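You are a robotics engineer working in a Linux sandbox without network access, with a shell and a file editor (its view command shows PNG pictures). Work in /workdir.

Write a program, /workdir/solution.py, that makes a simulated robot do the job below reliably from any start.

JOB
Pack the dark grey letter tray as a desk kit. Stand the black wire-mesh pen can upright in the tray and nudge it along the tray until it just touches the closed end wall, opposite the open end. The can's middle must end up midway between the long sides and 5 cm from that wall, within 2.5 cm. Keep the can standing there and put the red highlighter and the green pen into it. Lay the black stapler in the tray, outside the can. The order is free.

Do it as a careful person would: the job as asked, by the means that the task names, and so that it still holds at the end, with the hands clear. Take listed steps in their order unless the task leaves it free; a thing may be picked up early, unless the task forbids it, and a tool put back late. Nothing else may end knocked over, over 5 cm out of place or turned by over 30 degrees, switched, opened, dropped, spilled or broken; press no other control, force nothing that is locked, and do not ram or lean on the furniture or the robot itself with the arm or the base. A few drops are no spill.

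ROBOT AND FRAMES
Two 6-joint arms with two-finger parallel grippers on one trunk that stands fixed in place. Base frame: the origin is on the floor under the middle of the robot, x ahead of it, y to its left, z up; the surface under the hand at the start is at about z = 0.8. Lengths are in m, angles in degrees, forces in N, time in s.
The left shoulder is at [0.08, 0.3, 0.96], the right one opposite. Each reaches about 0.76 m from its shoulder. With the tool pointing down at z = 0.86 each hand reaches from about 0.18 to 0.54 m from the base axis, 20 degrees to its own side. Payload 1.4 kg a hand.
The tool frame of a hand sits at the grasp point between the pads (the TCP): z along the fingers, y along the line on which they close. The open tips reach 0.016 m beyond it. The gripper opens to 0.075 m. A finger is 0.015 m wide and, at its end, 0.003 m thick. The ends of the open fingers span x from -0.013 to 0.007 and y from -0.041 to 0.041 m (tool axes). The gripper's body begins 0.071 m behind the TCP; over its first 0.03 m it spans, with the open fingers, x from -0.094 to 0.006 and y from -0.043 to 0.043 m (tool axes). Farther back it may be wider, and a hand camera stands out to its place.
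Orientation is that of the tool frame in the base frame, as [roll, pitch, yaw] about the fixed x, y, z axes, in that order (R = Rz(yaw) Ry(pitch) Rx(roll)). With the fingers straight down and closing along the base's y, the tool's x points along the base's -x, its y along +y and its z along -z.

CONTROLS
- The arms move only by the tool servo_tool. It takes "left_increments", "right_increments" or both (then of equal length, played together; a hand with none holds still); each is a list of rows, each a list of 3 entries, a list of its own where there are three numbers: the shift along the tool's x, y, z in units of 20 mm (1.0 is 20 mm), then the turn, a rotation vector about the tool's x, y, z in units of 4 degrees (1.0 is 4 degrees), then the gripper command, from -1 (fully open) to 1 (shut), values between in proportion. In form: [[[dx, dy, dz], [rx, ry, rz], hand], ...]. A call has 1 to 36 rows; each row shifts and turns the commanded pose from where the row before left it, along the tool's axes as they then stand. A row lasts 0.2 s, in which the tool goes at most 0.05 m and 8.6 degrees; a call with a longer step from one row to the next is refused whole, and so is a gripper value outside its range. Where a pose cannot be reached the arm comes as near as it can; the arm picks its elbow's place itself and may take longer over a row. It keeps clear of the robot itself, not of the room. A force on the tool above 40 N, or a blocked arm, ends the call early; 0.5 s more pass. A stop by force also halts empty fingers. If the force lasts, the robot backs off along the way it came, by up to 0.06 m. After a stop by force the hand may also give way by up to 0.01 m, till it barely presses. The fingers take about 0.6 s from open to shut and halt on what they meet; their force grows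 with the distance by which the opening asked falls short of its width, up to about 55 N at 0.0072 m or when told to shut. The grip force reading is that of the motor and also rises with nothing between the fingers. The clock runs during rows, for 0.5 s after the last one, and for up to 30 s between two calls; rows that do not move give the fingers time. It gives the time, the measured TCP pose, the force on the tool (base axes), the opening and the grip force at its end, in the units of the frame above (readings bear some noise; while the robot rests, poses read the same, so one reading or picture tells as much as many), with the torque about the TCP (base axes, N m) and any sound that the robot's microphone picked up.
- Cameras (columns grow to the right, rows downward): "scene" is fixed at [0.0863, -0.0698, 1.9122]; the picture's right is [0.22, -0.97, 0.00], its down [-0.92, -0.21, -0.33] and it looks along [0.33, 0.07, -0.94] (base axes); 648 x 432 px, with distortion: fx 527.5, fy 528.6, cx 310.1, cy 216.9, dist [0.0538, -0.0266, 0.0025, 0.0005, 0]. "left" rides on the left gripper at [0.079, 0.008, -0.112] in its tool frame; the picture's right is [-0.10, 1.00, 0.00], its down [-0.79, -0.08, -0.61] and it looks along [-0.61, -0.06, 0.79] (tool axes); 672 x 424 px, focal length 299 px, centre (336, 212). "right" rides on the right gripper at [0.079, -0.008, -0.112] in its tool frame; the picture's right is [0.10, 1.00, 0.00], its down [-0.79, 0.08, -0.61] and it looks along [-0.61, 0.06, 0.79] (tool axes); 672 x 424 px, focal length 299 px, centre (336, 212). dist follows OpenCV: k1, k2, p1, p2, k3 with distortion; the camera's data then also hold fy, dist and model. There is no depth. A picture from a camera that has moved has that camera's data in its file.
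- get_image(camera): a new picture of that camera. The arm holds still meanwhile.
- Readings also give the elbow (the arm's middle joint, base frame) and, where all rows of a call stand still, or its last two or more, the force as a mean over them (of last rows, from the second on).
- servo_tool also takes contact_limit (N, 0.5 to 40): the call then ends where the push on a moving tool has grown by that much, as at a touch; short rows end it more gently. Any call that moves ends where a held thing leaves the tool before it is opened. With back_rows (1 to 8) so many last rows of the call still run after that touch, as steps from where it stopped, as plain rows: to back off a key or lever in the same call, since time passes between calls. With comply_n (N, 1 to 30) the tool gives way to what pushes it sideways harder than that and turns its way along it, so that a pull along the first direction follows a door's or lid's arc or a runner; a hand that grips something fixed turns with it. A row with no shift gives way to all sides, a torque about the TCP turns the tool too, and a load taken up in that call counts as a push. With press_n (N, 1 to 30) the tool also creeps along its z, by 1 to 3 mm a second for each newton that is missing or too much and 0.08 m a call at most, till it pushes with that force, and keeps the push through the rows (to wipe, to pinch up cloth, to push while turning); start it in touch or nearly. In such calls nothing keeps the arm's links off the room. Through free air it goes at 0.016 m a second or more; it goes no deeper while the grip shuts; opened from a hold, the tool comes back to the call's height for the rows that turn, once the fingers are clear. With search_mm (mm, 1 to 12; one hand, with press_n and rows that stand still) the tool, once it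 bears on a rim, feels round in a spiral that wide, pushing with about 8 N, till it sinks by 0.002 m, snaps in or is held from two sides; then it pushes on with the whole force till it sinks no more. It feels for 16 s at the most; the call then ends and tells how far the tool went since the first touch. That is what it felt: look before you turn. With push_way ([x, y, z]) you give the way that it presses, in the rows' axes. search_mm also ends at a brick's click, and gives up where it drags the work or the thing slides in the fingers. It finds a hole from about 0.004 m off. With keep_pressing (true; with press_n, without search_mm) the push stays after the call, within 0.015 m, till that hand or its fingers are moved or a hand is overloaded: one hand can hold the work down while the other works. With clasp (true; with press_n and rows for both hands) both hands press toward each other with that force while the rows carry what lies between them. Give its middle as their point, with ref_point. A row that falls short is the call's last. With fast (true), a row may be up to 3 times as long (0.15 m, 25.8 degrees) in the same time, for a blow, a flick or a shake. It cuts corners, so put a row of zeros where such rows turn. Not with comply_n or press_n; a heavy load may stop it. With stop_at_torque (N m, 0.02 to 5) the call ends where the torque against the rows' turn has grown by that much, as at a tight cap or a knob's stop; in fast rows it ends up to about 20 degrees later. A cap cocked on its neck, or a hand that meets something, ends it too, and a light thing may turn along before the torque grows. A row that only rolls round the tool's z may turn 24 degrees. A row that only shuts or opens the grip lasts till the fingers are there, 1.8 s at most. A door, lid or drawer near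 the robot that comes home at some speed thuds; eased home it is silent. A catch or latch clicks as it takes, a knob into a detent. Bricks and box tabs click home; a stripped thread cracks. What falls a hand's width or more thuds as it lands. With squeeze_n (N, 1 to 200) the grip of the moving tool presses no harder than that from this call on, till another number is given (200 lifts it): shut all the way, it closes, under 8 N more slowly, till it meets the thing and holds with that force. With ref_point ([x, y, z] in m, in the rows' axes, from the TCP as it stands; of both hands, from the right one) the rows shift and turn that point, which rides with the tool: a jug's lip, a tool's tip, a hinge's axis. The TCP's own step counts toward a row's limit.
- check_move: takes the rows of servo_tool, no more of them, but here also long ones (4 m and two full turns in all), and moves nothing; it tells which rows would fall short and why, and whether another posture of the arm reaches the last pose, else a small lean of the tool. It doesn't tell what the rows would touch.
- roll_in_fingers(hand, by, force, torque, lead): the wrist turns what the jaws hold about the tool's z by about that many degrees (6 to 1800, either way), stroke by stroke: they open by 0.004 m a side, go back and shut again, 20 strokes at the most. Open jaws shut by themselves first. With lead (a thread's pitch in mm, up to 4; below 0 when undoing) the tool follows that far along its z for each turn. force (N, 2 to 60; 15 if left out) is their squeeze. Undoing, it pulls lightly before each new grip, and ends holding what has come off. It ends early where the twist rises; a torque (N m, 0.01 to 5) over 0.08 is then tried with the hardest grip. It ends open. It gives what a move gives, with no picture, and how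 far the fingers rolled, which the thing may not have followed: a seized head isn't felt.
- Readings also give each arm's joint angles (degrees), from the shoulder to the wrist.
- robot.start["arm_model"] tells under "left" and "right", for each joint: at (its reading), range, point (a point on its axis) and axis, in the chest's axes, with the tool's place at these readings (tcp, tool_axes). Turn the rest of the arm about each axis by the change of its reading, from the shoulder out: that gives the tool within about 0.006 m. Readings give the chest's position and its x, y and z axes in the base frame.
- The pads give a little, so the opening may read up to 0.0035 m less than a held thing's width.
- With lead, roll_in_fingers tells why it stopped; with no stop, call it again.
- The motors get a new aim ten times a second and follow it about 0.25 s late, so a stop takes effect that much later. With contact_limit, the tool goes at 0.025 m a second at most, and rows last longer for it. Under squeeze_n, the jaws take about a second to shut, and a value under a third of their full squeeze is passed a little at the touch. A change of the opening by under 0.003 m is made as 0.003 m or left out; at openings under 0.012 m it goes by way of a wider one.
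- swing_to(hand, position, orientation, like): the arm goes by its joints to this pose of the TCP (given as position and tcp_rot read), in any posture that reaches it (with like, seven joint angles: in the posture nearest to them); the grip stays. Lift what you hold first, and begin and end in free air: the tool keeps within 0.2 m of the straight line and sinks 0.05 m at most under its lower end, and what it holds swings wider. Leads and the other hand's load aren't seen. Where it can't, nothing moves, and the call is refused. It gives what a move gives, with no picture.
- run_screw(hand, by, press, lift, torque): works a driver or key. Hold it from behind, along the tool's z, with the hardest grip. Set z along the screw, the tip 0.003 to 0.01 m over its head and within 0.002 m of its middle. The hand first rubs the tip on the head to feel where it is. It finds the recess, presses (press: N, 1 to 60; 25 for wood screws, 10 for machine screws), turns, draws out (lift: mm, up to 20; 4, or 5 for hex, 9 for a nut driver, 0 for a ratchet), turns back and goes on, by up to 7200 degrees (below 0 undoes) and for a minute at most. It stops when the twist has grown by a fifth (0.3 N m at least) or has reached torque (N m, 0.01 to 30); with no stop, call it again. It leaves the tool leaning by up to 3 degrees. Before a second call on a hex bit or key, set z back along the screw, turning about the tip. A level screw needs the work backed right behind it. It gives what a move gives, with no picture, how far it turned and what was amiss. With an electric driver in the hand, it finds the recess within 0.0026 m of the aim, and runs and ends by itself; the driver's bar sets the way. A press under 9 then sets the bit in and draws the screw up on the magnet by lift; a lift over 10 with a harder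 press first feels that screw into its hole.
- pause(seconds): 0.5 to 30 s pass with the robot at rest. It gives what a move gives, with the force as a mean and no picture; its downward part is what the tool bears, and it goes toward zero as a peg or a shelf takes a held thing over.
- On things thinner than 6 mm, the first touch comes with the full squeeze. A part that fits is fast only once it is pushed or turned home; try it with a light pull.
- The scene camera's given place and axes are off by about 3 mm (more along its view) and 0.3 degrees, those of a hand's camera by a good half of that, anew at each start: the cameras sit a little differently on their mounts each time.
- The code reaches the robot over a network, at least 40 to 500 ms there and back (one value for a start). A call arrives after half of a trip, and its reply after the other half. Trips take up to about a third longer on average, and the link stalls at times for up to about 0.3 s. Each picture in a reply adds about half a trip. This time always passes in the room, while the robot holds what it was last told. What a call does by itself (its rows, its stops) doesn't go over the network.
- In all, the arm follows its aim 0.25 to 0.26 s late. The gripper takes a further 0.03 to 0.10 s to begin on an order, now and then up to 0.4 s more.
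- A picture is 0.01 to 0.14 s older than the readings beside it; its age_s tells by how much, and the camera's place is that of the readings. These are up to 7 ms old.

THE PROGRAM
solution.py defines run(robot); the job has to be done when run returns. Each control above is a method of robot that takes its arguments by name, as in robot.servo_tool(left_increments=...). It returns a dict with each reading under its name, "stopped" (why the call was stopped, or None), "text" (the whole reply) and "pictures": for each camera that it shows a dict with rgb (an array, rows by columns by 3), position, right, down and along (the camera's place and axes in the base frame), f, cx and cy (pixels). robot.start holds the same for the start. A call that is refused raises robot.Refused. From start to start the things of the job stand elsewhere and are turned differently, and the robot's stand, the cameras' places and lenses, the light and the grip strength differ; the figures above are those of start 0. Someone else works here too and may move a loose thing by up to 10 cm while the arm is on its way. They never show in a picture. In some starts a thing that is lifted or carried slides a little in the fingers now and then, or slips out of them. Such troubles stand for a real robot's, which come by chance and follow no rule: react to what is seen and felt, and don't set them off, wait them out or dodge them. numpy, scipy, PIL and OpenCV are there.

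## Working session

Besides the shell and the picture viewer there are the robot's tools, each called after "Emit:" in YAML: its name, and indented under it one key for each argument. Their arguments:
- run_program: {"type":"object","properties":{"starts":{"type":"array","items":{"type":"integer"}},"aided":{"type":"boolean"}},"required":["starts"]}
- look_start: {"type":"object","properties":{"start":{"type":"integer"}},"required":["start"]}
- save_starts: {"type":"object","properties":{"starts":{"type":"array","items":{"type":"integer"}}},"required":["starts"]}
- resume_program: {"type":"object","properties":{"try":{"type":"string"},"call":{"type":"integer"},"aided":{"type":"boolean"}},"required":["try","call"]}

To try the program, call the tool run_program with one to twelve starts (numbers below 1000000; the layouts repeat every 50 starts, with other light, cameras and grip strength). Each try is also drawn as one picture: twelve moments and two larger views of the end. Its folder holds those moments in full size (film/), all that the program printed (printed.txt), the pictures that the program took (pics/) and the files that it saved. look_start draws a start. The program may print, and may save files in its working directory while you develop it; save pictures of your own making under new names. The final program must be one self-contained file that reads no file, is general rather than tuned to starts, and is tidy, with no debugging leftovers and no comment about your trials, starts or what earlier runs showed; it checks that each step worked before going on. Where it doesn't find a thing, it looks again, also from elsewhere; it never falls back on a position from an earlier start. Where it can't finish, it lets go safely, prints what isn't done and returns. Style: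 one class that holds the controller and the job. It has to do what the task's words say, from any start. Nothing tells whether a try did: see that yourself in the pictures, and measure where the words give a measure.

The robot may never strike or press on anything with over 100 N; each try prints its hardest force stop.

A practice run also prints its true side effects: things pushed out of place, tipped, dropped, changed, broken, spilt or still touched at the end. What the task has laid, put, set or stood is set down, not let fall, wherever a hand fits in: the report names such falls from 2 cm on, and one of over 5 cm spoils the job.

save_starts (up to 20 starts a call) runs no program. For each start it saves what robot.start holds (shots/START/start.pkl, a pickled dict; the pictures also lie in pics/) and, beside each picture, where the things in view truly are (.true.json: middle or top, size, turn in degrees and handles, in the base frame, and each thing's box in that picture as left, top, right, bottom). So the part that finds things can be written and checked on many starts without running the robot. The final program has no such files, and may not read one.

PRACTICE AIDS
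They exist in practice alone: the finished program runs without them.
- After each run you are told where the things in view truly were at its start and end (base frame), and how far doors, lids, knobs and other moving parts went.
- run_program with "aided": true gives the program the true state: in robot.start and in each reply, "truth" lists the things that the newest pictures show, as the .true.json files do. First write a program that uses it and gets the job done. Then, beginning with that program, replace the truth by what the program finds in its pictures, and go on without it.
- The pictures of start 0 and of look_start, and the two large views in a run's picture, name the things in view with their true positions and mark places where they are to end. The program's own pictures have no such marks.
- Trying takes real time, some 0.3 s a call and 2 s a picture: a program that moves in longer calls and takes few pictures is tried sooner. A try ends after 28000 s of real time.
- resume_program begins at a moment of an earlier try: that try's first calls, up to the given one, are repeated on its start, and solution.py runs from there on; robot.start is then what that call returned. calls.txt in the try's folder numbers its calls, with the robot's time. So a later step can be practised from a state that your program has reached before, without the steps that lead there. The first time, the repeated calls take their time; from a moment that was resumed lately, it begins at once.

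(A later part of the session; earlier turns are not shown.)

```bash
cd /workdir && cat src/c_vision.py
```

```text
    # ------------------------------------------------------------------ pictures

    @staticmethod
    def make_outlines():
        """Each thing's outline as probes: a cross-section, the edge's direction, the thickness behind it, a colour."""
        def section(x, radius, height):
            return circle(radius, x, 20)[:, [2, 0, 1]] + [0, 0, height]

        def rod(first, last, count, radius, colour):
            return [(section(x, radius, radius), [way, 0, 0], radius, colour)
                    for x in np.linspace(first, last, count) for way in (-1, 1)]

        def ends(first, last, radius, height, colour):
            return [(section(x, radius, height), [0, way, 0], 0.02, colour) for x, way in ((first, -1), (last, 1))] * 3

        length, width = TRAY_OUTSIDE - 0.001
        walls = ([(x, side * width, -side, 0) for side in (-1, 1) for x in np.linspace(-0.15, 0.15, 12)]
                 + [(length, y, 0, 1) for y in np.linspace(-0.105, 0.105, 10)] + [(-length, y, 0, -1) for y in (-0.108, 0.108)])
        tray = [([[x, y, TRAY_HEIGHT], point], [a, b, 0], 0.05, DARK) for x, y, a, b in walls
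                for point in ([x, y, TRAY_HEIGHT], [x - 0.006 * b, y + 0.006 * a, 0])]
        tray += [([[0.006 - length, y, 0], [0.005 - length, y, 0.02]], [0, -1, 0], 0.05, DARK) for y in np.linspace(-0.075, 0.075, 18)]
        can = []
        for x, y, _ in circle(1, 0, 24):
            rim = [[r * x, r * y, z] for r in (0.037, CAN_RADIUS) for z in (0.092, CAN_HEIGHT)]
            base = [[r * x, r * y, z] for r in (-CAN_RADIUS, CAN_RADIUS) for z in (0, 0.007)]
            can += [(rim, [-y, x, 0], 0.002, BLACK), (rim, [y, -x, 0], 0.002, BLACK), (base, [-y, x, 0], 0.02, BLACK)]
        stapler = []
        for x in np.linspace(-0.06, 0.06, 12):
            top, half = 0.0578 - 0.125 * x - 1.36 * x ** 2, 0.018 - 0.36 * x ** 2
            cut = ((0.0195, 0.002), (half, top - 0.011), (half - 0.0025, top - 0.007), (0.004, top))
            stapler += [([[x, side * y, z] for side in (-1, 1) for y, z in cut], [way, 0, 0], 0.019, BLACK) for way in (-1, 1)]
        for way, cut in ((-1, ((0.0755, 0.002), (0.07, 0.047), (0.0646, 0.055))), (1, ((0.075, 0.002), (0.073, 0.032), (0.067, 0.042)))):
            stapler += [(np.resize([[way * x, y, z] for x, z in cut], (8, 3)), [0, way, 0], 0.03, BLACK)
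                        for y in (-0.008, -0.003, 0.003, 0.008)]
        highlighter = (rod(-0.046, 0.01, 9, 0.0078, RED) + rod(0.023, 0.054, 5, 0.0083, RED)
                       + ends(-0.054, 0.06, 0.0056, 0.008, RED) + ends(0.018, 0.0145, 0, 0.015, RED))
        pen = (rod(-0.052, -0.019, 6, 0.0045, GREEN) + rod(-0.006, 0.018, 5, 0.0048, GREEN) + rod(0.029, 0.05, 4, 0.005, BLACK)
               + ends(-0.06, 0.022, 0.0035, 0.005, GREEN))
        probes = dict(tray=tray, can=can, stapler=stapler, highlighter=highlighter, pen=pen)
        return {name: Record(**dict(zip(('points', 'along', 'depth', 'colour'), map(np.array, zip(*rows)))))
                for name, rows in probes.items()}

    def white(self, camera):
        """The colour that the pale table top has in a camera."""
        rgb = self.robot.start['pictures'][camera]['rgb'].reshape(-1, 3).astype(np.float32)
        pale = rgb[np.ptp(rgb, axis=1) <= 0.2 * rgb.mean(1)]
        return np.median(pale[pale.mean(1) >= np.percentile(pale.mean(1), 60)], 0)

    def look(self, arm=None):
        """A view from the scene camera or from a hand: its true pose, three colour maps and what the robot hides."""
        camera = arm.name if arm else 'scene'
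        picture = self.robot.get_image(camera=camera)['pictures'][camera]
        rgb, focal, centre = picture['rgb'].astype(np.float32), picture['f'], (picture['cx'], picture['cy'])
        if 'dist' in picture:
            lens, ideal = [np.array([[focal, 0, centre[0]], [0, fy, centre[1]], [0, 0, 1]]) for fy in (picture.get('fy', focal), focal)]
            maps = cv2.initUndistortRectifyMap(lens, np.array(picture['dist'], float), None, ideal, rgb.shape[1::-1], cv2.CV_32FC1)
            rgb = cv2.remap(rgb, *maps, cv2.INTER_CUBIC, borderMode=cv2.BORDER_REPLICATE).clip(0, 255)
        rgb = cv2.GaussianBlur(rgb, (0, 0), 0.6) / self.white(camera)
        red, green, blue = np.moveaxis(rgb + 0.03, 2, 0)
        given = shift(picture['position'])
        given[:3, :3] = np.transpose([picture['right'], picture['down'], picture['along']])
        light = np.minimum(rgb.mean(2), 0.8) + 0.03
        bluish = np.clip((cv2.GaussianBlur(2 * blue / (red + green), (0, 0), 0.8) - 1.025) / 0.07, 0, 1)
        view = Record(close=bool(arm), focal=focal, centre=np.array(centre), pose=given, blurred={}, maps=np.array([
            light, light + (0.83 - light) * bluish, np.minimum(np.maximum(green, blue) / red, 0.95),
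            np.minimum(np.maximum(red, blue) / green, 0.97) ** 2], np.float32))
        if arm:
            view.angles, view.mount = self.measure(arm) - arm.offset, inv(self.read_tool(arm)) @ given
            view.pose = self.camera_pose(arm, view, arm.offset)
        view.hidden = self.robot_mask(view)
        return view

    def camera_pose(self, arm, view, offset):
        return self.forward(arm, view.angles + offset) @ view.mount

    @staticmethod
    def project(view, points, camera=None):
        """Pixels of points; those behind the camera land far outside the picture."""
        points = np.asarray(points, float)
        local = apply(inv(view.pose if camera is None else camera), points.reshape(-1, 3)).reshape(points.shape)
        return local[..., :2] / np.maximum(local[..., 2:], 1e-3) * view.focal + view.centre

    def paint(self, view, mask, centres, radius):
        """Marks the hull of some balls in a mask."""
        around = circle(radius, 0, 8) @ view.pose[:3, :3].T
        centres = centres[apply(inv(view.pose), centres)[:, 2] > 0.02]
        if len(centres):
            pixels = self.project(view, centres[:, None] + around).reshape(-1, 2)
            cv2.fillConvexPoly(mask, cv2.convexHull(pixels.clip(-9000, 9000).astype(np.int32)), 1)

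    def robot_mask(self, view):
        mask = np.zeros(view.maps.shape[1:], np.uint8)
        for arm in self.arms:
            angles = self.measure(arm)
            tool = self.forward(arm, angles)
            own = norm(spot(view.pose) - spot(tool)) < 0.16
            parts = self.arm_parts(arm, angles)[:1 if own else None]
            fingers = apply(tool, self.finger_points(self.reading[arm.name + '_opening'], 8))
            for centres, radius in parts + [(finger, 0) for finger in np.split(fingers, 2)]:
                self.paint(view, mask, centres, radius + (0.004 if own else 0.012))
            if arm.load:
                centres, radius = self.balls(arm.load.name)
                self.paint(view, mask, apply(tool @ inv(arm.load.grasp), centres), radius + 0.006)
        return mask

    # ------------------------------------------------------------------ finding things

    @staticmethod
    def trace(view, outline, frames, cameras=None):
        """For things at the frames: each probe's pixel, its outward normal, its depth and its outermost point."""
        local = (inv(view.pose if cameras is None else cameras) @ frames).astype(np.float32)
        points = apply(local, outline.points.reshape(-1, 3).astype(np.float32)).reshape((-1,) + outline.points.shape)
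        depth = np.maximum(points[..., 2], 0.01)
        x, y = points[..., 0] / depth, points[..., 1] / depth
        along = outline.along.astype(np.float32) @ np.swapaxes(local[:, :3, :3], 1, 2)
        normal = np.stack([y[..., 0] * along[..., 2] - along[..., 1], along[..., 0] - x[..., 0] * along[..., 2]], -1)
        normal /= norm(normal, axis=-1, keepdims=True) + 1e-6
        outermost = (x * normal[..., :1] + y * normal[..., 1:]).argmax(-1)[..., None]
        pixels = np.concatenate([np.take_along_axis(axis, outermost, -1) for axis in (x, y)], -1)
        return pixels * view.focal + view.centre, normal, depth[..., 0], outline.points[np.arange(x.shape[1]), outermost[..., 0]]

    @staticmethod
    def sample(view, pixels, colour, blur=0):
        """Map values at pixels; not a number where the robot hides them or the picture ends."""
        if blur not in view.blurred:
            maps = np.array([cv2.GaussianBlur(layer, (0, 0), blur) if blur else layer for layer in view.maps])
            maps[:, view.hidden > 0] = maps[:, 0] = maps[:, -1] = np.nan
            view.blurred[blur] = maps.reshape(-1, maps.shape[2])
        rows = view.maps.shape[1]
        x, y = pixels[..., 0].clip(-9, 9000), pixels[..., 1].clip(0, rows - 1) + colour * rows
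        return cv2.remap(view.blurred[blur], x.astype(np.float32), y.astype(np.float32), cv2.INTER_LINEAR, borderValue=np.nan)

    def screened(self, eye, name, points):
        """Which points of a thing the tray's walls or the can hide from a camera at `eye`."""
        line = eye - points
        hidden = np.zeros(line.shape[:-1], bool)
        resting = self.resting()

        def up_to(height):
            return line * np.clip((TABLE + height - points[..., 2:]) / np.maximum(line[..., 2:], 1e-3), 0, 1)

        if name != 'tray' and 'tray' in resting:
            start, end = [apply(inv(resting['tray']), point)[..., :2] for point in (points, points + up_to(TRAY_HEIGHT))]
            inside = (np.abs(start) < TRAY_OUTSIDE).all(-1)
            hidden = (inside != (np.abs(end) < TRAY_OUTSIDE).all(-1)) & ~(inside & (end[..., 0] < -TRAY_OUTSIDE[0]))
        if name != 'can' and 'can' in resting and upright(resting['can']):
            middle, way = (spot(resting['can']) - points)[..., :2], up_to(CAN_HEIGHT)[..., :2]
            share = np.clip((middle * way).sum(-1) / ((way * way).sum(-1) + 1e-9), 0, 1)
            hidden |= (norm(middle - share[..., None] * way, axis=-1) < CAN_RADIUS) & (points[..., 2] < TABLE + CAN_HEIGHT)
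        return hidden

    def match(self, view, name, frames, gap, cameras=None):
        """How well the thing's outline fits at each frame (0 to 1), looking `gap` pixels to both sides, and the share seen."""
        outline = self.outlines[name]
        pixels, normal, depth, points = self.trace(view, outline, frames, cameras)
        blur = round(gap / 3, 1) if gap > 2 else 0
        inward = np.minimum(gap, outline.depth * view.focal / depth)[..., None]
        outer = self.sample(view, pixels + gap * normal, outline.colour, blur)
        inner = self.sample(view, pixels - inward * normal, outline.colour, blur)
        contrast = np.clip(1.5 * (outer - inner) / np.maximum(outer, inner), -0.3, 1)
        seen = np.isfinite(contrast) & ~self.screened(spot(view.pose), name, apply(frames, points))
        return np.where(seen, contrast, 0.2).mean(1), seen.mean(1)

    def judge(self, view, name, frame, gap):
        """A fit: its frame, how well all of the outline and the part in view fit, and whether that will do."""
        (whole,), (seen,) = self.match(view, name, frame[None], gap)
        score = (whole - 0.2 * (1 - seen)) / max(seen, 0.01)
        return Record(frame=frame, whole=whole, score=score, seen=seen, sure=score > LOOKS[name].sure and seen > 0.12)

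    def climb(self, score, spread, gaps, count=120, rounds=5):
        """Maximises score(changes, gap) over changes of about `spread`, from coarse gaps to fine ones."""
        best, scatter = np.zeros(len(spread)), np.diag(np.square(spread))
        for gap in np.repeat(gaps, rounds):
            tries = self.random.multivariate_normal(best, scatter, count, method='eigh')
            tries[0] = best
            elite = tries[np.argsort(-score(tries, gap))[:count // 6]]
            scatter = 0.3 * scatter + 0.7 * (elite - best).T @ (elite - best) / len(elite)
            best = np.average(elite, 0, np.arange(len(elite), 0, -1))
        return best

    def refine(self, view, name, frame, reach, turn, pull=0.002):
        """The best fit within about `reach` and `turn` of a frame."""
        scale = view.focal / norm(spot(frame) - spot(view.pose))
        fine = max(1.5, 0.0015 * scale)
        spread = np.array([reach, reach, 1e-6, 1e-6 if name == 'can' and upright(frame) else turn])

        def score(changes, gap):
            return self.match(view, name, displaced(frame, changes), gap)[0] - pull * ((changes / spread) ** 2).sum(1)

        best = self.climb(score, spread, np.geomspace(max(fine, 0.9 * reach * scale), fine, 3))
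        return self.judge(view, name, displaced(frame, best), fine)

    def search(self, view, name, middle=WORKPLACE, reach=0.5, fallen=False):
        """The best few fits of a thing around a place. A wide search skips the places that lack its colour."""
        look = FALLEN_CAN if fallen else LOOKS[name]
        steps = np.arange(-reach, reach, look.step)
        cells = np.stack(np.meshgrid(middle[0] + steps, middle[1] + steps, [TABLE], indexing='ij'), -1)[:, :, 0]
        cells[..., 2] += TRAY_FLOOR * (name != 'tray') * self.in_tray(cells)
        value = self.sample(view, self.project(view, cells + [0, 0, look.height]), look.colour)
        kernel = cv2.getStructuringElement(cv2.MORPH_ELLIPSE, (2 * int(look.core / look.step) + 1,) * 2)
        likely = cv2.filter2D((value < look.level).astype(np.float32), -1, kernel / kernel.sum()) > look.fill
        cells = cells[(likely | (reach <= NEAR)) & (cells[..., 0] > 0.18)]
        if not len(cells):
            return []
        index, yaw = grid(np.arange(len(cells)), np.arange(0., 360, look.turn))
        frames = pose(*cells[index].T, yaw) @ (pose(-CAN_HEIGHT / 2, 0, CAN_RADIUS, pitch=90) if fallen else np.eye(4))
        gap = max(2, 0.9 * look.step * view.focal / norm(spot(frames).mean(0) - spot(view.pose)))
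        score = np.concatenate([self.match(view, name, part, gap)[0] for part in np.array_split(frames, len(frames) // 2000 + 1)])
        fits = []
        while len(fits) < 5 and score.max() > -1:
            best = frames[score.argmax()]
            fits.append(self.refine(view, name, best, look.step, look.turn / 2, 0))
            for seen in (best, fits[-1].frame):
                alike = (frames[:, :3, :3] * seen[:3, :3]).sum((1, 2)) > 2.6
                score[alike & (norm(spot(frames) - spot(seen), axis=1) < 0.03)] = -1
        return sorted(fits, key=lambda fit: -fit.whole)

    def find_in_can(self, view, name):
        """The fit of a pen that stands in the can, scored by the share of its coloured part that shows, or None."""
        length, width, _ = SIZES[name]
        radius = (CAN_BORE - width / 2) * self.random.uniform(0, 1, (2, 4000)) ** 0.3
        turn = self.random.uniform(0, 2 * np.pi, (2, 4000))
        foot, rim = np.stack([radius * np.cos(turn), radius * np.sin(turn), 0 * turn + [[CAN_FLOOR], [CAN_HEIGHT]]], -1)
        axis = (rim - foot) / norm(rim - foot, axis=1, keepdims=True)
        along = axis * self.random.choice([-1, 1], (4000, 1))
        frames = (self.things['can'] @ shift(foot + length / 2 * axis)
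                  @ pose(yaw=bearing(along), pitch=-np.degrees(np.arcsin(along[:, 2]))) @ pose(z=-width / 2))
        points = np.linspace([-0.055, 0, width / 2], [0.055 if name == 'highlighter' else 0.02, 0, width / 2], 20)
        value = self.sample(view, self.project(view, apply(frames, points)), LOOKS[name].colour)
        score = np.clip(np.nan_to_num(LOOKS[name].level + 0.15 - value) / 0.25, 0, 1).mean(1)
        return Record(frame=frames[score.argmax()], score=score.max()) if score.max() > 0.3 else None

    def find_resting(self, view, name, middle, reach, wrong):
        """The best fit of a thing on the table or in the tray, the more like its last pose the better, or None."""
        known = self.things.get(name)
        origin, leash = (WORKPLACE, 0.35) if known is None else (spot(known), 0.12)

        def worth(fit):
            away = norm((spot(fit.frame) - origin)[:2])
            alike = 1 if known is None else fit.frame[:3, 0] @ known[:3, 0]
            if fit.seen < 0.3 or name == 'tray' and alike < 0.5 or any(norm(spot(fit.frame) - place) < 0.02 for place in wrong):
                return 0
            bonus = (away < 0.01) * (0.04 + 0.06 * (alike > 0.98)) - 1.5 * max(away - leash, 0)
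            return min(fit.score, fit.whole + 0.15) + bonus - 0.04 * (not upright(fit.frame))

        fits = self.search(view, name, middle, reach)
        if known is not None:
            fits += self.search(view, name, origin, NEAR) + [self.refine(view, name, known, 0.005, 3)]
            stayed = [worth(fit) for fit in fits if norm(spot(fit.frame) - origin) < 0.01]
            if name == 'can' and max(stayed, default=0) < LOOKS[name].found + 0.1:
                fits += self.search(view, name, middle, min(reach, 0.35), fallen=True)
        best = max(fits, key=worth, default=None)
        return best if best and worth(best) > LOOKS[name].found else None

    def locate(self, view, name, middle=WORKPLACE, reach=0.5, wrong=()):
        """Looks for a thing in a view, but not at the `wrong` places, and notes where it is. Returns whether it was found."""
        inside = None
        if name in SIZES and 'can' in self.done:
            inside = self.find_in_can(view, name) if view.close and name in PENS else None
            view = Record(**{**vars(view), 'blurred': {}, 'hidden': view.hidden.copy()})
            top = circle(0.06, 0.135, 12) if name in PENS else circle(CAN_RADIUS, CAN_HEIGHT, 12)
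            self.paint(view, view.hidden, apply(self.things['can'], np.vstack([circle(CAN_RADIUS, 0, 12), top])), 0.004)
        fit = self.find_resting(view, name, middle, reach, wrong) or inside
        if not fit:
            return False
        if name == 'tray':
            for other, frame in self.things.items():
                if other != name and self.in_tray(spot(frame)):
                    self.things[other] = fit.frame @ inv(self.things[name]) @ frame
        self.things[name] = fit.frame
        if fit is inside:
            self.done.add(name)
        elif name in PENS:
            self.done.discard(name)
        return True

    def map_clutter(self, view):
        """Notes how far each table cell is from anything dark or coloured that is not one of the job's things."""
        ours = np.zeros_like(view.hidden)
        for name, frame in self.things.items():
            corners = np.stack(grid([-1, 1], [-1, 1], [0, 1]), -1) * [*TRAY_OUTSIDE, TRAY_HEIGHT]
            centres, radius = (corners, 0) if name == 'tray' else self.balls(name)
            self.paint(view, ours, apply(frame, centres), radius + 0.012)
        cells = np.stack(np.meshgrid(np.arange(120) / 100, np.arange(-70, 70) / 100, [TABLE + 0.01], indexing='ij'), -1)[:, :, 0]
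        pixels = self.project(view, cells)
        dark, red, green = [self.sample(view, pixels, colour) for colour in (DARK, RED, GREEN)]
        other = ~((dark > 0.5) & (red > 0.8) & (green > 0.75)) & (cells[..., 0] > self.front - 0.03)
        other &= cv2.remap(ours, *np.moveaxis(pixels, -1, 0).astype(np.float32), cv2.INTER_NEAREST) == 0
        other = cv2.morphologyEx(other.astype(np.uint8), cv2.MORPH_OPEN, np.ones((2, 2), np.uint8))
        self.clutter = cv2.distanceTransform(1 - other, cv2.DIST_L2, 5) / 100

    def from_clutter(self, points):
        """The level distance of points from the clutter."""
        cell = np.clip(np.round(points[..., :2] * 100).astype(int) + [0, 70], 0, np.subtract(self.clutter.shape, 1))
        return self.clutter[cell[..., 0], cell[..., 1]] - 0.005

    # ------------------------------------------------------------------ hand cameras

    def viewpoint(self, arm, name, points, near=None):
        """A free posture, close to `near`, from which the hand camera has a good view of a thing's points."""
        view, middle = self.look(arm), np.mean(points, 0)
        leash = 40
        if near is None:
            near, leash = np.array([bearing(middle - arm.root), 25, 70, 45, 0, 0]), 150
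        spread = np.outer(self.random.choice([0.25, 0.5, 1, 2], 8000), [8, 14, 18, 22, 14, 20])
        angles = np.vstack([near, self.random.normal(near, spread)]).clip(LOWEST, HIGHEST)
        tools = self.forward(arm, angles)
        local = apply(inv(tools @ view.mount), points)
        view.hidden = cv2.dilate(np.pad(view.hidden[1:-1, 1:-1], 1, constant_values=1), np.ones((31, 31)))
        pixels = local[..., :2] / np.maximum(local[..., 2:], 1e-3) * view.focal + view.centre
        eyes = spot(tools @ view.mount)
        shown = (np.isfinite(self.sample(view, pixels, DARK)) & ~self.screened(eyes[:, None], name, points)).mean(1)
        line = eyes - middle
        distance = norm(line, axis=1)
        steepness = line[:, 2] / distance
        cost = norm((angles - near) * POSTURE_WEIGHTS, axis=1) / leash + distance / 0.3
        cost += 4 * np.maximum(0.55 - steepness, 0) - steepness - 4 * shown
        if arm.load and arm.load.name not in PENS:
            cost += 3 * norm(tools[:, 2, :3] - tools[0, 2, :3], axis=1)
        high = spot(tools)[:, 2] > min(spot(tools[0])[2] - 0.001, TABLE + 0.14)
        good = np.flatnonzero(high & (self.leeway(arm, tools) > 2) & (shown > 0.1))
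        good = good[np.argsort(cost[good])[:1000]]
        gap = self.clearance(arm, angles[good])
        if not np.any(gap > 0.02):
            raise RuntimeError('the %s hand has no place to look from' % arm.name)
        return angles[good[np.argmin(cost[good] + 40 * np.maximum(0.04 - gap, 0) + 100 * (gap <= 0.02))]]

    def show(self, arm, name, near=None):
        """Shows a thing to the hand camera and sights it. Returns the view."""
        points = self.outlines[name].points[::4, 1]
        self.travel(arm, self.viewpoint(arm, name, apply(self.things[name], points), near))
        return self.sight(arm, name)

    def find_edges(self, view, name, frame):
        """The outline's points that lie near a clear edge, their normals and where along these the edge is."""
        outline = self.outlines[name]
        pixels, normal, _, points = [part[0] for part in self.trace(view, outline, frame[None])]
        steps = np.arange(-5, 5.1, 0.5)
        profile = self.sample(view, pixels[:, None] + steps[:, None] * normal[:, None], outline.colour[:, None])
        rise = profile[:, 4:] - profile[:, :-4]
        good = np.isfinite(rise).all(1) & (np.nan_to_num(rise).max(1) > 0.1) & ~self.screened(spot(view.pose), name, apply(frame, points))
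        weight = np.maximum(rise[good] - 0.6 * rise[good].max(1, keepdims=True), 0)
        return points[good], normal[good], (pixels * normal).sum(1)[good] + weight @ steps[2:-2] / weight.sum(1)

    def misses(self, view, edges, frame, camera=None):
        """How far a thing at a frame misses the edges found, with far misses counting less."""
        points, normal, found = edges
        miss = (self.project(view, apply(frame, points), camera) * normal).sum(1) - found
        return miss / (1 + (miss / 2) ** 2) ** 0.35 / 2.5

    def sight(self, arm, target):
        """Corrects the arm's offsets and the things' places by a hand's view. Returns the view with each thing's fit.

        The offsets drift with the posture, so the doubt about them grows on the way from one sighting to the next.
        """
        view = self.look(arm)
        away = 0 if arm.sighted is None else norm((view.angles - arm.sighted) * POSTURE_WEIGHTS)
        root = np.linalg.cholesky(arm.doubt + np.diag(OFFSET_DRIFT ** 2) * min(0.1 + away / 50, 2))
        frames = {name: frame for name, frame in self.resting().items() if self.match(view, name, frame[None], 2)[1] > 0.1}

        def camera(scaled):
            return self.camera_pose(arm, view, arm.offset + scaled @ root.T)

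        def score(scaled, gap):
            cameras = camera(scaled)
            return sum(self.match(view, name, frame[None], gap, cameras)[0] * (1 if name in (target, 'tray') else 0.4)
                       for name, frame in frames.items()) - 0.004 * (scaled ** 2).sum(1)

        tries = np.array([self.climb(score, np.full(6, size), gaps, 200, 5)
                          for size, gaps in ((1.5, (24, 12, 6, 3)), (1, (16, 8, 4, 2.5)), (0.7, (8, 5, 3, 2.5)))])
        scaled = tries[score(tries, 3).argmax()]
        view.pose = camera(scaled)
        view.fits = {name: self.refine(view, name, frame, 0.002, 1, 0.01) for name, frame in frames.items()}
        edges = {name: self.find_edges(view, name, fit.frame) for name, fit in view.fits.items() if fit.sure}
        if sum(len(points) for points, _, _ in edges.values()) < 12:
            view.pose = camera(np.zeros(6))
            return view

        def places(values):
            return {name: displaced(frames[name], change * [0.002, 0.002, 0.0007, 0.3 if name == 'tray' else 1.5])
                    for name, change in zip(edges, values[6:].reshape(-1, 4))}

        def errors(values):
            eye = camera(values[:6])
            return np.concatenate([values] + [self.misses(view, edges[name], frame, eye)
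                                              for name, frame in places(values).items()])

        best = least_squares(errors, np.r_[scaled, np.zeros(4 * len(edges))], max_nfev=20)
        for name, frame in places(best.x).items():
            self.things[name] = pose(z=frames[name][2, 3] - frame[2, 3]) @ frame
        arm.offset, arm.angles = arm.offset + root @ best.x[:6], arm.angles + root @ best.x[:6]
        arm.doubt, arm.sighted = root @ inv(best.jac.T @ best.jac)[:6, :6] @ root.T, view.angles
        view.pose = camera(np.zeros(6))
        return view

    def sight_load(self, arm):
        """Measures how the load sits in the fingers. Returns how far it has moved in them; raises if it is gone."""
        load, arm.load = arm.load, None
        view = self.look(arm)
        arm.load = load
        tool = self.forward(arm, self.measure(arm))
        spread = np.array([0.004, 0.001, 0.003, 2, 7, 4 if load.name == 'can' else 1.5])

        def frames(scaled):
            return tool @ pose(*(scaled * spread).T) @ inv(load.planned)

        def score(scaled, gap):
            return self.match(view, load.name, frames(scaled), gap)[0] - 0.004 * (scaled ** 2).sum(1)

        tries = np.array([self.climb(score, np.ones(6), gaps, 200) for gaps in ((30, 14, 7, 4), (14, 8, 5, 4))])
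        scaled = tries[score(tries, 4).argmax()]
        fit = self.judge(view, load.name, frames(scaled), 4)
        if not (fit.sure if load.name == 'can' else self.reading[arm.name + '_opening'] > SIZES[load.name][1] / 3):
            raise RuntimeError('the %s is not in the fingers' % load.name)
        believed = tool @ inv(load.grasp)
        if not fit.sure or fit.score < self.judge(view, load.name, believed, 4).score + 0.06:
            return 0
        edges = self.find_edges(view, load.name, fit.frame)
        found = frames(least_squares(lambda values: np.r_[values, 5 * self.misses(view, edges, frames(values))], scaled).x)
        moved = norm(np.subtract(*apply(np.array([found, believed]), self.balls(load.name)[0])), axis=1).max()
        if moved < HANDLING[load.name].slide:
            return 0
        load.grasp = inv(found) @ tool
        return moved

    def resting(self):
        """The things that rest on the table or on the tray's floor."""
        away = [arm.load.name for arm in self.arms if arm.load] + [name for name in PENS if name in self.done]
        return {name: frame for name, frame in self.things.items() if name not in away}
```

```bash
cd /workdir && cat src/d_job.py
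```

```text
    # ------------------------------------------------------------------ grasps and places

    def grasps(self, name):
        """Tool poses in the thing's frame, what each costs, and its cost if the thing is only set down again."""
        tip = DOWN @ pose(z=-FINGERTIP)
        if name == 'can':
            tilt, side = grid(np.arange(0, 73, 4.), [-1, 1])
            depth = np.interp(tilt, [0, 25, 45, 65, 72], [0.022, 0.025, 0.025, 0.018, 0.014])
            ahead = np.interp(tilt, [0, 25, 45, 65, 72], [-0.01, 0, 0.013, 0.024, 0.027])
            cost = ((tilt - 25) / 35) ** 2
            return pose(ahead, side * 0.037, CAN_HEIGHT - depth, pitch=-tilt) @ tip, cost
        length, width, _ = SIZES[name]
        if name == 'stapler':
            heading, along, lean = grid([0, 180], [-0.04, -0.026, -0.012, 0, 0.015, 0.03], [-20, -10, 0, 10, 20, 30, 38, 44, 49, 53, 57])
            height = np.interp(lean, [30, 53], [0.026, 0.034])
            cost = ((along - 0.004) / 0.03) ** 2 + (lean / 55) ** 2
            return pose(yaw=heading) @ pose(along, 0, height, pitch=-lean) @ tip, cost
        heading, along, lean, aside = grid([0, 180], [length / 2 - 0.018, 0], [-24, -16, -8, 0, 12, 24, 36, 46], [-14, -7, 0, 7, 14])
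        sine = np.abs(np.sin(np.radians([aside, lean])))
        depth = width / 2 - (width / 2 + 0.003) * sine[0] - 0.005 * sine[1]
        cost = (aside / (500 * width + 6)) ** 2 + (lean / 50) ** 2
        return pose(z=width / 2, yaw=heading, roll=aside) @ pose(along, 0, -depth, pitch=-lean) @ tip, cost

    def rate_stands(self, arm, name, frames, grasps, held):
        """Cost [grasp, frame] of taking or setting down a thing at the frames, the tool poses and the ways out."""
        handling = HANDLING[name]
        spins = pose(yaw=np.arange(0, 360, 12 if name == 'can' else 360))[:, None, None]
        tools = frames @ spins @ grasps[:, None]
        ways = handling.lift * np.where(upright(frames)[:, None], [0, 0, 1], 0.6 * frames[:, :3, 2] + [0, 0, 0.2])
        width, touch = handling.release if held else handling.opening, ('table', 'floor', name)
        cost = self.rate(arm, tools, width, touch, name if held else None, grasps[:, None], ways)
        if not upright(frames).all():
            cost += self.rate(arm, tools, width, (name,)) / 4 + self.rate(arm, shift(ways) @ tools, width, (name,)) / 4
        best = cost.argmin(0)[None]
        return (np.take_along_axis(cost, best, 0)[0], np.take_along_axis(tools, best[..., None, None], 0)[0],
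                np.broadcast_to(ways, cost.shape[1:] + (3,)))

    def free_side(self, arm):
        """Where in the can a pen goes: away from the other pen or, if it is the first, away from the hand."""
        can, sides = spot(self.things['can']), circle(0.011, 0, 24)
        taken = [apply(self.things[name], self.balls(name)[0]) for name in PENS if name in self.done] or [arm.root[None]]
        return sides[norm((can + sides[:, None] - taken[0])[..., :2], axis=-1).min(1).argmax()]

    def rate_insertions(self, arm, name, grasps, count):
        """Cost [grasp, try] of holding a pen in the can with its tip on the bottom, the tool poses and the ways out."""
        length, width, _ = SIZES[name]
        can = spot(self.things['can'])
        ends = apply(inv(grasps), [[-length / 2, 0, width / 2], [length / 2, 0, width / 2]])
        tip = ends[np.arange(len(ends)), ends[..., 0].argmax(1)]
        down = (2 * tip - ends.sum(1)) / length
        upright = pose(pitch=-np.degrees(np.arctan2(down[:, 0], down[:, 2]))) @ DOWN @ shift(-(tip - 0.045 * down))
        turn, pitch, roll = np.random.default_rng(1).normal(0, [20, 10, 6], (count, 3)).T
        middle = can + self.free_side(arm) + [0, 0, CAN_FLOOR + 0.049]
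        tools = pose(*middle, bearing(can - arm.root) + turn, pitch, roll) @ upright[:, None]
        ways = -(tools[..., :3, :3] @ down[:, None, :, None])[..., 0]
        cost = self.rate(arm, tools, HANDLING[name].release, ('pens', 'floor', 'table'), way=0.115 * ways)
        return cost + (np.degrees(np.arccos(ways[..., 2].clip(-1, 1))) / 18) ** 2, tools, 0.115 * ways

    def rate_can_goals(self, arm, grasps):
        """Rates standing the can in the tray; it may lean a little at first, as it settles by itself."""
        places, costs = self.can_stands
        index, lean = grid(np.arange(len(places)), [0, -4, 4, -8, -12])
        x, y, z = apply(self.things['tray'], places)[index].T
        frames = pose(x, y, z + CAN_RADIUS * np.abs(np.sin(np.radians(lean))), np.degrees(np.arctan2(y - arm.root[1], x - arm.root[0])), lean)
        cost, tools, ways = self.rate_stands(arm, 'can', frames, grasps, True)
        return cost + costs[index] + (lean / 7) ** 2, tools, ways

    def rate_stapler_goals(self, arm, grasps, count):
        """Rates laying the stapler in the tray, narrowing in on the best spots, which the arm keeps for next time.

        A spot is x, y and turn in the tray, a lean, and a little height that the stapler has left to settle by itself.
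        """
        centres, radius = self.balls('stapler')
        high = np.array([0.13, 0.085, 180, 12, 0.01])
        spots = np.vstack([arm.spots, self.random.uniform(-high, high, (12 * count, 5)) * [1, 1, 1, 0.5, 1]])
        rounds = []
        for spread in (0.3, 0.15, 0.08, 0.04, 0):
            x, y, yaw, lean, hover = spots.T
            height = np.maximum(hover, 0) + SIZES['stapler'][0] / 2 * np.abs(np.sin(np.radians(lean)))
            frames = pose(x, y, TRAY_FLOOR + height, yaw, lean)
            settled = apply(self.things['tray'] @ pose(x, y, TRAY_FLOOR, yaw), centres)
            gap = self.distance(settled, ('table', 'floor', 'stapler')).min(1) - radius
            keep = np.flatnonzero(self.in_tray(settled).all(1) & (gap > 0.008) & (height < 0.018))[:count + len(arm.spots)]
            cost, tools, ways = self.rate_stands(arm, 'stapler', self.things['tray'] @ frames[keep], grasps, True)
            cost += (np.maximum(1 - gap / 0.04, 0) ** 2 + (height / 0.009) ** 2)[keep]
            rounds.append((cost, tools, ways, spots[None, keep]))
            cost, tools, ways, (spots,) = [np.concatenate(part, 1) for part in zip(*rounds)]
            best = spots[np.argsort(cost.min(0))[:8]]
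            rated, spots = spots, self.random.normal(np.tile(best, (count, 1)), spread * high * [1, 1, 0.5, 3, 4])
        arm.spots = rated[np.unique(cost.argmin(1)[cost.min(1) < UNFIT])]
        return cost, tools, ways

    def rate_goals(self, arm, name, grasps):
        """Cost [grasp, try] of bringing a thing to where the job wants it, the tool poses and the ways out."""
        count = 40 if len(grasps) > 1 else 300
        if name in PENS:
            return self.rate_insertions(arm, name, grasps, count)
        return self.rate_can_goals(arm, grasps) if name == 'can' else self.rate_stapler_goals(arm, grasps, 2 * count)

    def free_stands(self, name, count):
        """Frames on bare table, among the job's things, where a thing can wait for a new grasp."""
        x, y, yaw = self.random.uniform([self.front, -0.25, 0], [0.62, 0.3, 360], (40 * count, 3)).T
        frames = pose(x, y, TABLE, yaw)
        centres, radius = self.balls(name)
        points = apply(frames, centres)
        gap = self.distance(points, ('table', name)).min(1) - radius
        good = (gap > 0.03) & (points[..., 0].min(1) > self.front) & (self.from_clutter(points).min(1) > radius + 0.03)
        reach = np.max([norm((spot(frames) - arm.root)[:, :2], axis=1) for arm in self.arms], 0)
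        order = np.argsort(reach + self.random.uniform(0, 0.12, len(reach)))
        return frames[order[good[order]][:count]]

    def plan(self, name):
        """The arm to take a thing, its grasps with their further costs, and a place to wait if one move won't do."""
        grasps, own = self.grasps(name)
        if name == 'can':
            self.can_stands = self.rate_can_stands()
        takes = [own + self.rate_stands(arm, name, self.things[name][None], grasps, False)[0][:, 0] for arm in self.arms]
        goals = [self.rate_goals(arm, name, grasps)[0].min(1, initial=np.inf) for arm in self.arms]
        totals = [(take + goal).min() for take, goal in zip(takes, goals)]
        side = int(np.argmin(totals))
        cost, plan = totals[side], Record(arm=self.arms[side], grasps=grasps, further=own + goals[side], stands=None)
        if cost > 3:
            stands = self.free_stands(name, 30 if name == 'can' else 250)
            rates = [self.rate_stands(arm, name, stands, grasps, False)[0] for arm in self.arms]
            second = np.min([((own + goal)[:, None] + rate).min(0) for goal, rate in zip(goals, rates)], 0)
            for arm, take, rate in zip(self.arms, takes, rates):
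                both = (take[:, None] + rate).min(0) + second + 1.5
                if both.min(initial=np.inf) < cost:
                    best = both.argmin()
                    cost, plan = both[best], Record(arm=arm, grasps=grasps, further=own + rate[:, best], stands=stands[[best]])
        if cost > 1.5 * UNFIT:
            raise RuntimeError('found no way to move the ' + name)
        plan.cost = cost
        return plan

    # ------------------------------------------------------------------ steps

    def doubted(self, name):
        """Whether a hand has missed a thing at the place where it is believed to be."""
        return any(name == other and norm(spot(self.things[name]) - place) < 0.012 for other, place in self.doubts)

    def confirm(self, arm, view, name):
        """Raises if a hand's view shows that a thing has gone. A place that has been doubted and checked is trusted."""
        fit = view.fits.get(name)
        if fit and fit.seen > 0.25 and fit.score < 0.15 and not self.doubted(name):
            arm.doubt = arm.doubt + np.diag(OFFSET_SPREAD ** 2) / 4
            self.doubts.append((name, spot(self.things[name])))
            raise RuntimeError('the %s hand does not see the %s where it was' % (arm.name, name))

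    def approach(self, arm, name, tool, way):
        """Goes to the free end of the way to a tool pose at a thing, making sure that nothing has been moved.

        Returns a function that gives the run of poses down to the thing, wherever that is then believed to be.
        """
        tie = inv(self.things[name]) @ tool

        def run():
            return self.way_out(arm, self.things[name] @ tie, way)[::-1]

        self.confirm(arm, self.show(arm, name, self.inverse(arm, run()[0])), name)
        self.travel(arm, self.inverse(arm, run()[0]))
        view = self.look()
        for other, frame in self.resting().items():
            fit = self.refine(view, other, frame, 0.004, 2)
            if self.scores.get(other, 0) > LOOKS[other].found and fit.seen > 0.6 and fit.score < 0.5 * self.scores[other]:
                raise RuntimeError('the %s is no longer where it was' % other)
        return run

    def descend(self, arm, name, run, press):
        """Follows a run down, sighting the thing on the way, to `press` beyond its end. Returns how far it ends short."""
        for leg, pace in ((slice(0, 7), 0.012), (slice(6, 11), 0.008)):
            self.slide(arm, run()[leg], pace)
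            if name:
                self.confirm(arm, self.sight(arm, name), name)
        poses = run()
        self.slide(arm, poses[10:14], 0.008)
        self.slide(arm, pose(z=[0, -press / 2, -press]) @ poses[13:], 0.006, press > 0)
        way = spot(poses[-4]) - spot(poses[-1])
        return (spot(self.forward(arm, self.measure(arm))) - spot(poses[-1])) @ way / norm(way)

    def pick(self, name, plan):
        """Takes a thing and lifts it."""
        arm, handling = plan.arm, HANDLING[name]
        cost, tools, ways = self.rate_stands(arm, name, self.things[name][None], plan.grasps, False)
        best = np.argmin(cost[:, 0] + plan.further)
        self.jaws(arm, handling.opening)
        run = self.approach(arm, name, tools[best, 0], ways[best, 0])
        if self.descend(arm, name, run, 0.006 if name in PENS else 0) > 0.014:
            raise RuntimeError('the fingers met something on the way to the ' + name)
        opening = self.jaws(arm, 0, squeeze_n=handling.squeeze)
        low, high = (-1, 0.02) if name == 'can' else (SIZES[name][1] - 0.007, SIZES[name][1] + 0.007)
        if not low < opening < high:
            self.jaws(arm, handling.opening)
            raise RuntimeError('the fingers missed the ' + name)
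        arm.load = Record(name=name, grasp=plan.grasps[best], planned=plan.grasps[best], origin=self.things[name])
        self.withdraw(arm, [0, 0, handling.lift])
        self.sight_load(arm)

    def unload(self, arm):
        """Notes that the load has left the fingers where it is now."""
        frame = self.forward(arm, self.measure(arm)) @ inv(arm.load.grasp)
        middle = apply(frame, self.balls(arm.load.name)[0]).mean(0)
        self.things[arm.load.name] = pose(*middle[:2], TABLE, bearing(frame[:3, 0]))
        arm.load = None

    def choose_place(self, arm, stands, limit=1.5 * UNFIT):
        """The tool pose that sets the load down at its goal, or on the best of the stands, and the way out from it."""
        name, grasp = arm.load.name, arm.load.grasp[None]
        cost, tools, ways = self.rate_goals(arm, name, grasp) if stands is None else self.rate_stands(arm, name, stands, grasp, True)
        if cost.min(initial=np.inf) > limit:
            raise RuntimeError('found no way to set the %s down' % name)
        best = np.argmin(cost[0] + norm(self.inverse(arm, tools[0]) - arm.angles, axis=1) / 200)
        return tools[0, best], ways[0, best]

    def put(self, arm, stands):
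        """Sets the load down at its goal, or on one of the stands, choosing anew if it has slid in the fingers."""
        anchor = 'can' if stands is None and arm.load.name in PENS else 'tray'
        for _ in range(3):
            tool, way = self.choose_place(arm, stands)
            run = self.approach(arm, anchor, tool, way)
            if self.sight_load(arm) < 0.008:
                break
        self.descend(arm, anchor, run, 0.004 if anchor == 'can' else 0.006)
        self.release(arm, way)

    def set_aside(self, arm):
        """Puts the load back where and as it was taken, or on bare table, without relying on the hand camera."""
        self.rise(arm)
        arm.load.grasp = arm.load.planned
        view = self.look()
        for name, frame in self.resting().items():
            if name == 'tray' or not self.in_tray(spot(frame)):
                self.locate(view, name)
        stands = np.concatenate([[arm.load.origin], self.free_stands(arm.load.name, 100)])
        tool, way = self.choose_place(arm, stands, 5 * UNFIT)
        run = self.way_out(arm, tool, way)[::-1]
        self.travel(arm, self.inverse(arm, run[0]))
        self.descend(arm, None, lambda: run, 0.01)
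        self.release(arm, way)

    def release(self, arm, way):
        name = arm.load.name
        self.unload(arm)
        self.jaws(arm, HANDLING[name].release)
        self.withdraw(arm, way)

    def move(self, name):
        """Carries a thing to its goal, or to a place from where that can be done."""
        plan = self.plan(name)
        self.pick(name, plan)
        self.put(plan.arm, plan.stands)
        if plan.stands is None:
            self.done.add(name)

    def rate_pushers(self, arm, frame, length, settings):
        """Costs and poses of hands behind the can, in a frame under the can with x along the push.

        Each row of `settings` holds tilt, swing, roll, opening and height of the tips. A good hand meets
        the can at two places, which keeps it on course, and meets it low and squarely.
        """
        tilt, swing, roll, width, height = settings.T
        heading = bearing(spot(frame) - arm.root) - bearing(frame[:3, 0]) - swing / 3
        tools = pose(0, 0, height, heading, -tilt, swing) @ DOWN @ pose(z=-FINGERTIP, yaw=roll)
        cost = np.full(len(tools), np.inf)
        near = np.flatnonzero(self.leeway(arm, frame @ pose(x=-0.035) @ tools) > -8)
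        ahead, aside, up = np.moveaxis(apply(tools[near], self.finger_points(width[near], 20)), -1, 0).astype(np.float32)

        def contact(lateral, top=CAN_HEIGHT):
            """Where along the push the can's middle is when the hand meets it, and how high they meet."""
            chord = CAN_RADIUS ** 2 - (aside - np.reshape(lateral, (-1, 1)).astype(np.float32)) ** 2
            middle = np.where((chord > 0) & (up < top), ahead + np.sqrt(np.abs(chord)), -1)
            return middle.max(1), up[np.arange(len(up)), middle.argmax(1)]

        laterals = np.arange(-0.032, 0.033, 0.002)
        curve = np.array([contact(lateral)[0] for lateral in laterals])
        guide = np.minimum(curve[:-8], curve[8:]) - curve[4:-4]
        lateral, guide = laterals[4:-4][guide.argmax(0)], guide.max(0)
        middle, level = contact(lateral)
        ramp = (contact(lateral, CAN_HEIGHT + 0.005)[0] - contact(lateral, CAN_HEIGHT - 0.005)[0]) / 0.01
        missed = np.maximum(contact(lateral - 0.008, CAN_HEIGHT - 0.005)[0], -0.1), np.maximum(contact(lateral + 0.008, CAN_HEIGHT - 0.005)[0], -0.1)
        ramp = np.maximum(ramp, (middle - np.minimum(*missed)) / 0.005)
        good = (guide > 0.0006) & (guide < 0.006) & (ramp < 2.2) & (np.abs(middle) < 0.1)
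        tools[near] = pose(-middle, -lateral) @ tools[near]
        near = near[good]
        cost[near] = (0.6 * ramp ** 2 + (level / 0.09) ** 2 + np.maximum(1 - guide / 0.0025, 0) ** 2)[good]
        cost[near] += self.rate(arm, frame @ pose(x=-RUN_UP) @ tools[near], width[near], ('can', 'pens', 'table')) / 2
        cost[near] += self.rate(arm, frame @ pose(x=length) @ tools[near], width[near], ('can', 'pens', 'table'))
        return cost, tools

    def push_end(self, aside):
        return spot(self.things['tray'] @ pose(CAN_AT_WALL + OVERSHOOT, aside, TRAY_FLOOR))

    def plan_push(self, start, aside=0):
        """The best hand to push a can from `start` to the closed end, `aside` of its middle, with pose and opening."""
        end = self.push_end(aside)
        frame, length = pose(*start[:2], end[2], bearing(end - start)), norm((end - start)[:2])
        low, high = np.array([[0, -55, -112, 0.025, 0.03], [85, 55, 112, 0.06, CAN_HEIGHT - 0.008]])
        believed, self.things['can'] = self.things['can'], frame
        options = []
        for arm in self.arms:
            settings = self.random.uniform(low, high, (4000, 5))
            for spread in (0.1, 0.05, 0.025, 0):
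                cost, tools = self.rate_pushers(arm, frame, length, settings)
                best = np.argsort(cost)[:12]
                options.append(Record(cost=cost[best[0]] + (aside / 0.008) ** 2, arm=arm, tool=frame @ tools[best[0]],
                                      width=settings[best[0], 3], way=frame[:3, 0], aside=aside))
                settings = np.clip(self.random.normal(np.tile(settings[best], (30, 1)), spread * (high - low)), low, high)
        self.things['can'] = believed
        return min(options, key=lambda option: option.cost)

    def rate_can_stands(self):
        """Places in the tray from which the can may be nudged home, and the cost of each nudge."""
        places, costs = [], []
        for slant, length in ((0, 0.068), (0, 0.05), (30, 0.068), (-30, 0.068), (52, 0.072), (-52, 0.072)):
            places.append(spot(pose(CAN_AT_WALL, 0, TRAY_FLOOR, slant) @ pose(-length)))
            push = self.plan_push(apply(self.things['tray'], places[-1])[0])
            costs.append(min(push.cost, UNFIT) + (slant / 35) ** 2 + 0.5 * (length < 0.06))
        return np.array(places), np.array(costs) - min(costs)

    def shortfall(self, push):
        """How far the hand, as it truly stands, leaves the can short of the end of a push."""
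        tool = inv(pose(*self.push_end(push.aside), bearing(push.way))) @ self.forward(push.arm, self.measure(push.arm))
        ahead, aside, up = apply(tool, self.finger_points(push.width, 20)).T
        chord = np.where(up < CAN_HEIGHT, CAN_RADIUS ** 2 - aside ** 2, -1)
        return -np.max(ahead[chord > 0] + np.sqrt(chord[chord > 0]), initial=-1)

    def can_is_home(self, gap):
        """Whether the can stands midway between the long sides and within `gap` of the closed end."""
        x, y, _ = spot(inv(self.things['tray']) @ self.things['can'])
        return x > CAN_AT_WALL - gap and abs(y) < 0.012 + gap

    def nudge(self):
        """Pushes the standing can along the tray until it meets the closed end; stands it anew if it can't be pushed."""
        start = spot(self.things['can'])
        push = min((self.plan_push(start, aside) for aside in (0, -0.008, 0.008)), key=lambda push: push.cost)
        if push.cost > 4 and self.can_is_home(LOOSE_TOUCH):
            self.done.add('nudge')
        elif push.cost < UNFIT:
            self.push_can(push, start)
            self.done.add('nudge')
        else:
            self.move('can')

    def push_can(self, push, start):
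        arm, lift = push.arm, [0, 0, TABLE + CAN_HEIGHT + 0.06 - spot(push.tool)[2]]
        self.jaws(arm, push.width)
        run = self.approach(arm, 'can', shift(-RUN_UP * push.way) @ push.tool, lift)
        if self.descend(arm, 'can', run, 0) > 0.014:
            raise RuntimeError('the fingers met something beside the can')
        way = max(((self.push_end(push.aside) - place) * [1, 1, 0] for place in (start, spot(self.things['can']))), key=norm)
        poses = shift(np.linspace(0, way + RUN_UP * push.way, 16)) @ run()[-1]
        self.slide(arm, poses[:4], 0.005)
        self.slide(arm, poses[3:12], 0.005)
        self.slide(arm, poses[11:], 0.003, True)
        short = self.shortfall(push) - OVERSHOOT
        if 0.001 < short < 0.015:
            self.slide(arm, shift(np.linspace(0, (short + 0.002) * push.way, 4)) @ poses[-1], 0.003, True)
        self.things['can'] = self.things['tray'] @ pose(CAN_AT_WALL, push.aside, TRAY_FLOOR)
        self.withdraw(arm, -0.012 * push.way)
        self.withdraw(arm, lift)
```

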